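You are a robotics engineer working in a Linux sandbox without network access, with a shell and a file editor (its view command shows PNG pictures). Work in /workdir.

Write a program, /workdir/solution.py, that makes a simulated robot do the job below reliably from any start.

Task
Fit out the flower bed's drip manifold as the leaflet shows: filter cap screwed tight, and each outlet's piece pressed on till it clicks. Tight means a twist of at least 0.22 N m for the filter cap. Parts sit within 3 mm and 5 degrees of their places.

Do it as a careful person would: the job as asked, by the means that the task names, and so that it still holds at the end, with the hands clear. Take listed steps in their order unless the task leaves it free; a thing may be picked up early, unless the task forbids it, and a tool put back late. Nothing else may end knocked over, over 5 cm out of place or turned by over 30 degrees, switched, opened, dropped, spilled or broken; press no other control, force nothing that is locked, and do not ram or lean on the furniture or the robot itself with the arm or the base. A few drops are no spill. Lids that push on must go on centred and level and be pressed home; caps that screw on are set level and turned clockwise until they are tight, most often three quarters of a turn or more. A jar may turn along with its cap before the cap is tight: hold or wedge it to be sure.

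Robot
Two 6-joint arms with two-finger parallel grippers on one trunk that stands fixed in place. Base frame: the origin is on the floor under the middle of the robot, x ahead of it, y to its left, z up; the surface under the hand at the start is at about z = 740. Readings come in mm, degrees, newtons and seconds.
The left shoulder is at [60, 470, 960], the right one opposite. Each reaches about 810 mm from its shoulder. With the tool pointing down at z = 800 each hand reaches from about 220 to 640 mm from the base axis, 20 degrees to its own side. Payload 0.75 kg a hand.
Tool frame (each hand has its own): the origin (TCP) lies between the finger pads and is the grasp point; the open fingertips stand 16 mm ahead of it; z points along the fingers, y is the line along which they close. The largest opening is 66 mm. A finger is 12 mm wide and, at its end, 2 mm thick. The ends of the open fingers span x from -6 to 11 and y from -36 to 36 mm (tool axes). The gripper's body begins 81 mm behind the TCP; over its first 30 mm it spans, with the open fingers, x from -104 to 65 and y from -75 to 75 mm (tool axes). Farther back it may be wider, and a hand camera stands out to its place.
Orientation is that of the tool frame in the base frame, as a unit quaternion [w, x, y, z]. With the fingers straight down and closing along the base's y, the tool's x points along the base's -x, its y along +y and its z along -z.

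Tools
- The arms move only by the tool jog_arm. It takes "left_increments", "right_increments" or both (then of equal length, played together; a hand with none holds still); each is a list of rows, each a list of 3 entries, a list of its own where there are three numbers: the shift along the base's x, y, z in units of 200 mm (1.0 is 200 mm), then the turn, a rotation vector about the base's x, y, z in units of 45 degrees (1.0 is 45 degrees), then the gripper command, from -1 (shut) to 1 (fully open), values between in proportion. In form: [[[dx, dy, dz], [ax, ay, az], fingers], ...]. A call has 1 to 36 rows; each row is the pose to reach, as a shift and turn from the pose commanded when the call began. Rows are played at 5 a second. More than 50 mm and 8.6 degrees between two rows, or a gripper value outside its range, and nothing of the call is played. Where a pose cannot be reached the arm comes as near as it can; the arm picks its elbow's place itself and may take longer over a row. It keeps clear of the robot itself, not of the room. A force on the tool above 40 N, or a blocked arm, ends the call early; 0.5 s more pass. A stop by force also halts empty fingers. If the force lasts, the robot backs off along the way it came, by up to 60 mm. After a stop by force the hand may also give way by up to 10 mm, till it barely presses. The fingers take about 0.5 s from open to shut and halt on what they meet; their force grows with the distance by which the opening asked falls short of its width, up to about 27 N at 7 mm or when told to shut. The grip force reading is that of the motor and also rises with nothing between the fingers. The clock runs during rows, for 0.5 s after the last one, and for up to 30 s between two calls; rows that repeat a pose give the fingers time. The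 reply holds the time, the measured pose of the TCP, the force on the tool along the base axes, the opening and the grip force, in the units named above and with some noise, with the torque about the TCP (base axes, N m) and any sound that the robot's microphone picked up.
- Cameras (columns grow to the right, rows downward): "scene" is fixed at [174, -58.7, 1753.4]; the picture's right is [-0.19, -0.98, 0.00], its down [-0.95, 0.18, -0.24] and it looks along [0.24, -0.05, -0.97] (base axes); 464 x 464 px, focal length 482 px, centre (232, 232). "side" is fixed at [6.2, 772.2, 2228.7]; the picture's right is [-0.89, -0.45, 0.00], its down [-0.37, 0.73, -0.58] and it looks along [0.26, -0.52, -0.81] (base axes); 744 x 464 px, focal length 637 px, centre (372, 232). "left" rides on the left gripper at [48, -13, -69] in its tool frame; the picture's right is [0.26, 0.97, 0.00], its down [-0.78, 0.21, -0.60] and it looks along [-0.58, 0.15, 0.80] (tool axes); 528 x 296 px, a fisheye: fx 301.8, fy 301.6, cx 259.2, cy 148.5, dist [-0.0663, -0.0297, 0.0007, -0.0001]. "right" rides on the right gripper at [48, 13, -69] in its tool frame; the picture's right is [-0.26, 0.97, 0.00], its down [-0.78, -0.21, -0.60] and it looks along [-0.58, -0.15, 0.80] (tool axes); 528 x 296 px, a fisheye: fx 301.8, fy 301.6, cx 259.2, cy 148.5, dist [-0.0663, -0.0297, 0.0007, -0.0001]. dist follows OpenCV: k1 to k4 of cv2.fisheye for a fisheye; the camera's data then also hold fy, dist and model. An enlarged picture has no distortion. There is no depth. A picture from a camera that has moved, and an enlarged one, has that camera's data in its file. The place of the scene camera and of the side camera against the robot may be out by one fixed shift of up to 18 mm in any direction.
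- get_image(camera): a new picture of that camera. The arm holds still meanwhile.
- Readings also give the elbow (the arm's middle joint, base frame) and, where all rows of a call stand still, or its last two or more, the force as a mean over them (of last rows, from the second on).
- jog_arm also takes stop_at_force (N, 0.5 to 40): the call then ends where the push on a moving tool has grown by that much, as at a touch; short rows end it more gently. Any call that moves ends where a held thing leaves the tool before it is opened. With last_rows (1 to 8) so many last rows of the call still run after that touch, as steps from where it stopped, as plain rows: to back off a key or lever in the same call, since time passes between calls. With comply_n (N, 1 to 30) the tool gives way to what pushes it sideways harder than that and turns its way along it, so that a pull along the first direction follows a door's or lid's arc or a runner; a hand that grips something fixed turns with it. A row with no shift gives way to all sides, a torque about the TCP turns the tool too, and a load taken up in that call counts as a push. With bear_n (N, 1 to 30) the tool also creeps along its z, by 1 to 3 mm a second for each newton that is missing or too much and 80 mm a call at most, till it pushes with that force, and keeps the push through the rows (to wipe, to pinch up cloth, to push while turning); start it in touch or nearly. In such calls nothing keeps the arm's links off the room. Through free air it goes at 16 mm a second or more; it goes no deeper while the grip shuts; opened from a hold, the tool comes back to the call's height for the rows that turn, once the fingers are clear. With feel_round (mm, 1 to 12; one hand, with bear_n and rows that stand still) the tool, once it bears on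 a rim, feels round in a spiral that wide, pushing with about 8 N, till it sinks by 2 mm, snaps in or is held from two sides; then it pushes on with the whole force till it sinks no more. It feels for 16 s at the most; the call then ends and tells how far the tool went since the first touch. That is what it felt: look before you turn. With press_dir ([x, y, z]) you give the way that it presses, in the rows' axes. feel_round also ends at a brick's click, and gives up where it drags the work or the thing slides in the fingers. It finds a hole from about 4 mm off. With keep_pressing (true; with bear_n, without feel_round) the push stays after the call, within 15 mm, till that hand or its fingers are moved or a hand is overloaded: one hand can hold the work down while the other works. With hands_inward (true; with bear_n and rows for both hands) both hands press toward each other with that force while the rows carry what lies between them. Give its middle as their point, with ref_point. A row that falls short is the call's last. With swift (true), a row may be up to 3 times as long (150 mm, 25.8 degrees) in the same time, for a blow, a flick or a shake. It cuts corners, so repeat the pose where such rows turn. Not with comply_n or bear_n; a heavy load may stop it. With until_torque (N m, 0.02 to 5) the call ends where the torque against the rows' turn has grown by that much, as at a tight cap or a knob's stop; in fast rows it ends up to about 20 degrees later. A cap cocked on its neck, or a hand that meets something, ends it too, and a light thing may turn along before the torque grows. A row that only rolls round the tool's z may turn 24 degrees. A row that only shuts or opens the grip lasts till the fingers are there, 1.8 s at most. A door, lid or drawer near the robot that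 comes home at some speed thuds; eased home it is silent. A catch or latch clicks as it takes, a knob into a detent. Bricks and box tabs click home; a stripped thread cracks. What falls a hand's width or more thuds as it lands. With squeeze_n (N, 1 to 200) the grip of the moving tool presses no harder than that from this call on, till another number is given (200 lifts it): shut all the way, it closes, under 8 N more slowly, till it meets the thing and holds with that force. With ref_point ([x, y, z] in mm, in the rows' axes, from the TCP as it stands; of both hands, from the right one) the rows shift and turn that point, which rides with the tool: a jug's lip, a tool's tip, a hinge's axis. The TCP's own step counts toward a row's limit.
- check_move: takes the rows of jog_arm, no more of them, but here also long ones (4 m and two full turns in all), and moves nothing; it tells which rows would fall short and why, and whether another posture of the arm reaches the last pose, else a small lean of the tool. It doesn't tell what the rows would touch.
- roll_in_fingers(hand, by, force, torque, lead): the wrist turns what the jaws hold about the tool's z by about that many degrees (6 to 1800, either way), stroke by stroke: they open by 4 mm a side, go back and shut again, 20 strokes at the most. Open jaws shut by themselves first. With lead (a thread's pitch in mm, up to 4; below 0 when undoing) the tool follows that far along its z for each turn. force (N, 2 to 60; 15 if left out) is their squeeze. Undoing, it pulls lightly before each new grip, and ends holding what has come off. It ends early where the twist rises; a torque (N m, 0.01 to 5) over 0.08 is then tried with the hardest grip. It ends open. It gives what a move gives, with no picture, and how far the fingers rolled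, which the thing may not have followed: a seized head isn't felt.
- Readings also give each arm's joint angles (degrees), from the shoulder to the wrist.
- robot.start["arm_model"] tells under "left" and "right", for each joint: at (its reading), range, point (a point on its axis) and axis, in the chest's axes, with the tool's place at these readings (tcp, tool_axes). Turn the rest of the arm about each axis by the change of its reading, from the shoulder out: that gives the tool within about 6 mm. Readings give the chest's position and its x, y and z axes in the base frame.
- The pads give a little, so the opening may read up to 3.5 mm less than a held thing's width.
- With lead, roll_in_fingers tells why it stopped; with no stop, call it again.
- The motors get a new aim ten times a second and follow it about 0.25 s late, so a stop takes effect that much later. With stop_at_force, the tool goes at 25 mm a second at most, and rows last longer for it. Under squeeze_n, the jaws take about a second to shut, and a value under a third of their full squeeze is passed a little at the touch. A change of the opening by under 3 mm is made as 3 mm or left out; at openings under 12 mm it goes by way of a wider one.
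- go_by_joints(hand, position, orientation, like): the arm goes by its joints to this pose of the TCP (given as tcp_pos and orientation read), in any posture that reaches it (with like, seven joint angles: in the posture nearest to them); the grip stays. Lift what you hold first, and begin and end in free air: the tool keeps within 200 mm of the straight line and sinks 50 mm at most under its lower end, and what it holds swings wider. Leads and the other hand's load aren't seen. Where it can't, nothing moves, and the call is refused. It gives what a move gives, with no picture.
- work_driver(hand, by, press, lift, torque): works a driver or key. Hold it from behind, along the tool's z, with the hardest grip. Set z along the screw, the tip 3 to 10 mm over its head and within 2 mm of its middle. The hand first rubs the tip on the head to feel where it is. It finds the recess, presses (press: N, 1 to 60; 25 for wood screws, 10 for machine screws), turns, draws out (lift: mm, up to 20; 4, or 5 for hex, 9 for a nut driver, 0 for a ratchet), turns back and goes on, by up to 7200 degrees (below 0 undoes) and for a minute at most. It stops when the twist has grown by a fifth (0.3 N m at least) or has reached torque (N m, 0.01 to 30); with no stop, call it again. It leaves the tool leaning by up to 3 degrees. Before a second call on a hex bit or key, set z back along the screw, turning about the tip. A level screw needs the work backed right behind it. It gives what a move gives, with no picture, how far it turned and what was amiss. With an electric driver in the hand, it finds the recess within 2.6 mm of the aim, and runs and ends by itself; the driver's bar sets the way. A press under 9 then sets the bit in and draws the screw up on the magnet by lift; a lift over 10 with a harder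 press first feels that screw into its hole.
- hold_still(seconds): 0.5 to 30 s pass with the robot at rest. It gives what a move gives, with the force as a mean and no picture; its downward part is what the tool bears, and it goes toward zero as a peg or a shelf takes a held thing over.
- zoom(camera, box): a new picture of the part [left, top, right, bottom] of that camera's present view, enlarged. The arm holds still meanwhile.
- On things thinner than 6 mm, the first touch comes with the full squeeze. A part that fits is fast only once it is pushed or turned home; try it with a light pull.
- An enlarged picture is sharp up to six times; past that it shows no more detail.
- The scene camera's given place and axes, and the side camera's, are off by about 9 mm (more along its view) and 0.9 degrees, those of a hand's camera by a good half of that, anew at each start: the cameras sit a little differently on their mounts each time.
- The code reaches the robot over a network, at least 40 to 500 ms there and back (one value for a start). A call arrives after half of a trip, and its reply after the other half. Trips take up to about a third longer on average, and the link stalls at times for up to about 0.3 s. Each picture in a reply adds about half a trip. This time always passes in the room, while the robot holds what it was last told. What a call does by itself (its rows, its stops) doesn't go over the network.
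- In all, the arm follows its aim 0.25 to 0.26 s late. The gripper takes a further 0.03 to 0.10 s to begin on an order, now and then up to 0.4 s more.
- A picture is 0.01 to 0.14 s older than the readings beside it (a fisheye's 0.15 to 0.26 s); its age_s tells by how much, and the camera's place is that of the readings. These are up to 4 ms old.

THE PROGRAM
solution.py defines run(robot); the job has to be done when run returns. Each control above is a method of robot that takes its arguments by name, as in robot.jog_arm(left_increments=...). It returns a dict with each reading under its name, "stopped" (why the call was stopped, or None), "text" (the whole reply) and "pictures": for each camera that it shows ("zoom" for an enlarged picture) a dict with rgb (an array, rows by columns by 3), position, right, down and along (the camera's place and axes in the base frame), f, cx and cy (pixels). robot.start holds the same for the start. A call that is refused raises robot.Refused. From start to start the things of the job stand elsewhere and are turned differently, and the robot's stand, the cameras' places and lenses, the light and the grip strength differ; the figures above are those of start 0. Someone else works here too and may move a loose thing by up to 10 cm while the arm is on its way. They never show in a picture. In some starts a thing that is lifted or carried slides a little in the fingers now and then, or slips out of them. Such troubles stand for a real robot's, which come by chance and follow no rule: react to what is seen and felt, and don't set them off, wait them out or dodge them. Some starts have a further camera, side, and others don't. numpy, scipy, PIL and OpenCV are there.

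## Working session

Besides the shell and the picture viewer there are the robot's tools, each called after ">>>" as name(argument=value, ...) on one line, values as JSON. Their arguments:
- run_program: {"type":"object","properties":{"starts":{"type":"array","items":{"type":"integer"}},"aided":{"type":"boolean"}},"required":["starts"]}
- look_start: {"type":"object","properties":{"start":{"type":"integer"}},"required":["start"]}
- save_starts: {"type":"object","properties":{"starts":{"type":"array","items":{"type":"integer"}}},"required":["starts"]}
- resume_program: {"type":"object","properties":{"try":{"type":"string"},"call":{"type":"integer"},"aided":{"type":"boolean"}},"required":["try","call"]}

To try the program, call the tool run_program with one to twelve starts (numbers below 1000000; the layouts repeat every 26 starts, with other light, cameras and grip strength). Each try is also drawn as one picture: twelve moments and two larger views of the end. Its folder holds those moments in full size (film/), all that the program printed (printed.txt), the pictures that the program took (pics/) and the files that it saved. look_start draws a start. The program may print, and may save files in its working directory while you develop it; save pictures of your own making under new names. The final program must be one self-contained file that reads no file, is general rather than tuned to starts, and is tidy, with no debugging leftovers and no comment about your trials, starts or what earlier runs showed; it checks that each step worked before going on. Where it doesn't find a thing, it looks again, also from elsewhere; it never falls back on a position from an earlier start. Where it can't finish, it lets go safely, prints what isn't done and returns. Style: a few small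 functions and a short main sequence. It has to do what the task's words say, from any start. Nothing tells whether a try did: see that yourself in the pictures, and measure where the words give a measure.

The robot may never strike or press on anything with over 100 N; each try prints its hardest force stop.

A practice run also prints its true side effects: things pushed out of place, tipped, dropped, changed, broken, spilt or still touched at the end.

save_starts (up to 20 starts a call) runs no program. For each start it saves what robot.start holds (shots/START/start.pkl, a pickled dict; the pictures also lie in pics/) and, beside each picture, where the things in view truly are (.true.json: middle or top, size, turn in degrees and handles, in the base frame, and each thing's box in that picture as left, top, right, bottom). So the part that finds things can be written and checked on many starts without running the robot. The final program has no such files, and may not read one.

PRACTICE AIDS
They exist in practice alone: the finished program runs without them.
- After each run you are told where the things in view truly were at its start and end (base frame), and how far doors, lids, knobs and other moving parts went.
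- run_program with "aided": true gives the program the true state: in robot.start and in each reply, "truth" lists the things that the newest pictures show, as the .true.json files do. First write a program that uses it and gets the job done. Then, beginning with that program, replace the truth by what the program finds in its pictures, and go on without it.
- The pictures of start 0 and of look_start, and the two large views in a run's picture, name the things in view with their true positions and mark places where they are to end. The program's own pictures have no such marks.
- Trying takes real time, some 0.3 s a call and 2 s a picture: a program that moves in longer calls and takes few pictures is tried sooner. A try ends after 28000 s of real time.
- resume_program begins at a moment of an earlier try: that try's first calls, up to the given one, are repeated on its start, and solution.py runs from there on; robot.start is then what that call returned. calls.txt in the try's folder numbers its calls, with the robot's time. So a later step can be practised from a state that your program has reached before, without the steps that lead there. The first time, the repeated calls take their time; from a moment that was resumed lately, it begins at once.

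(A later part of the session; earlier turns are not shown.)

View /workdir/v/ends.png

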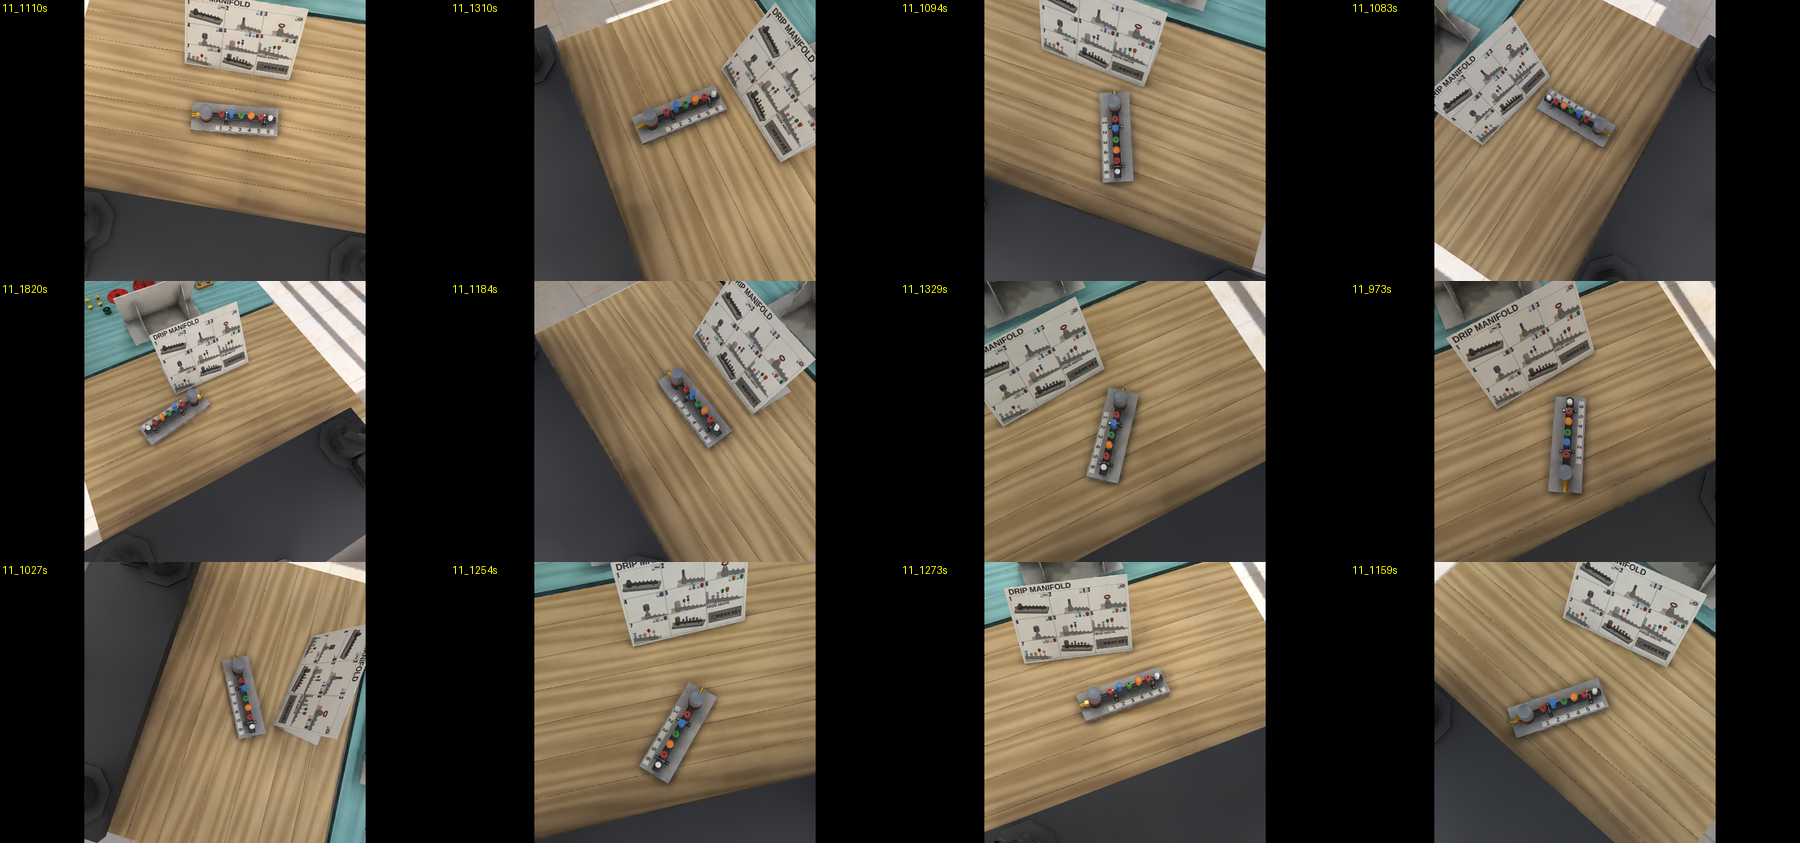

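View /workdir/v/a.png

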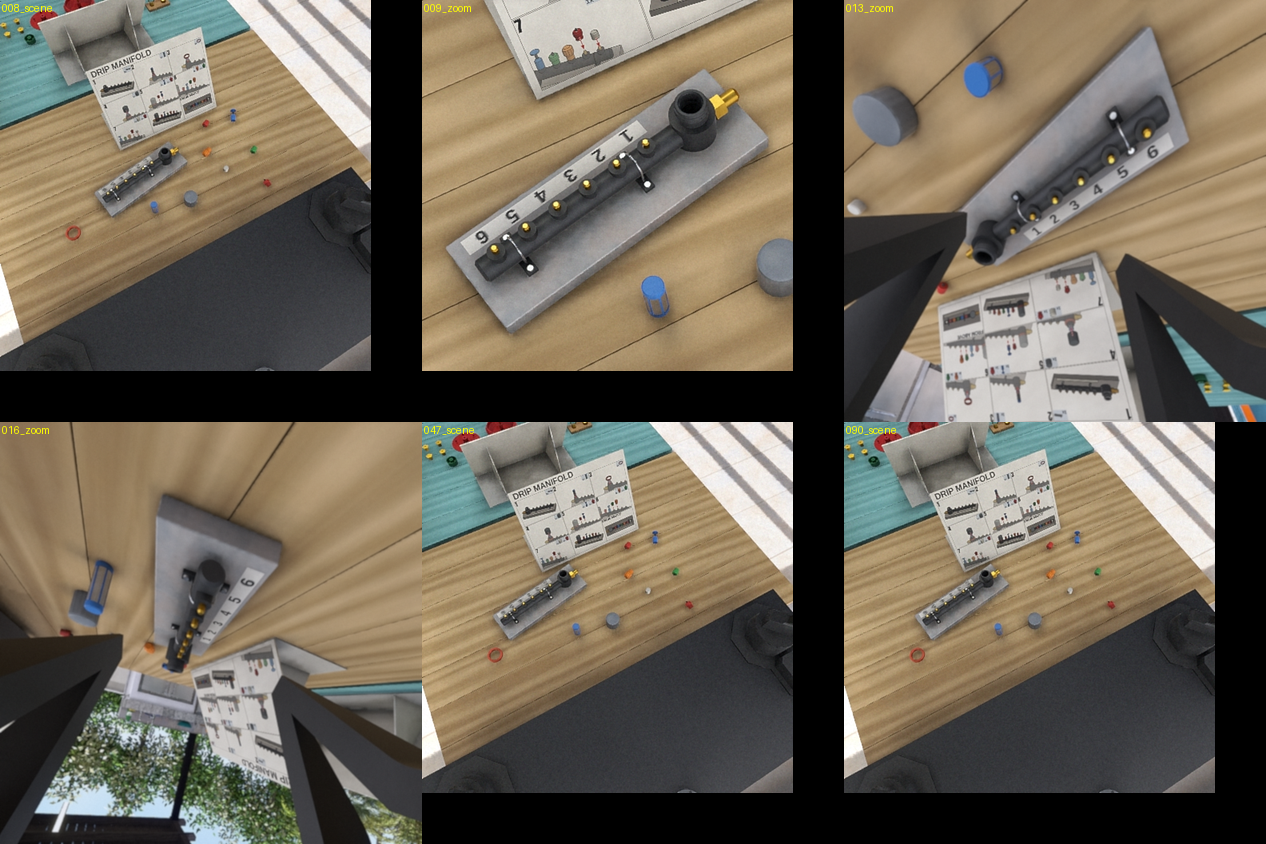

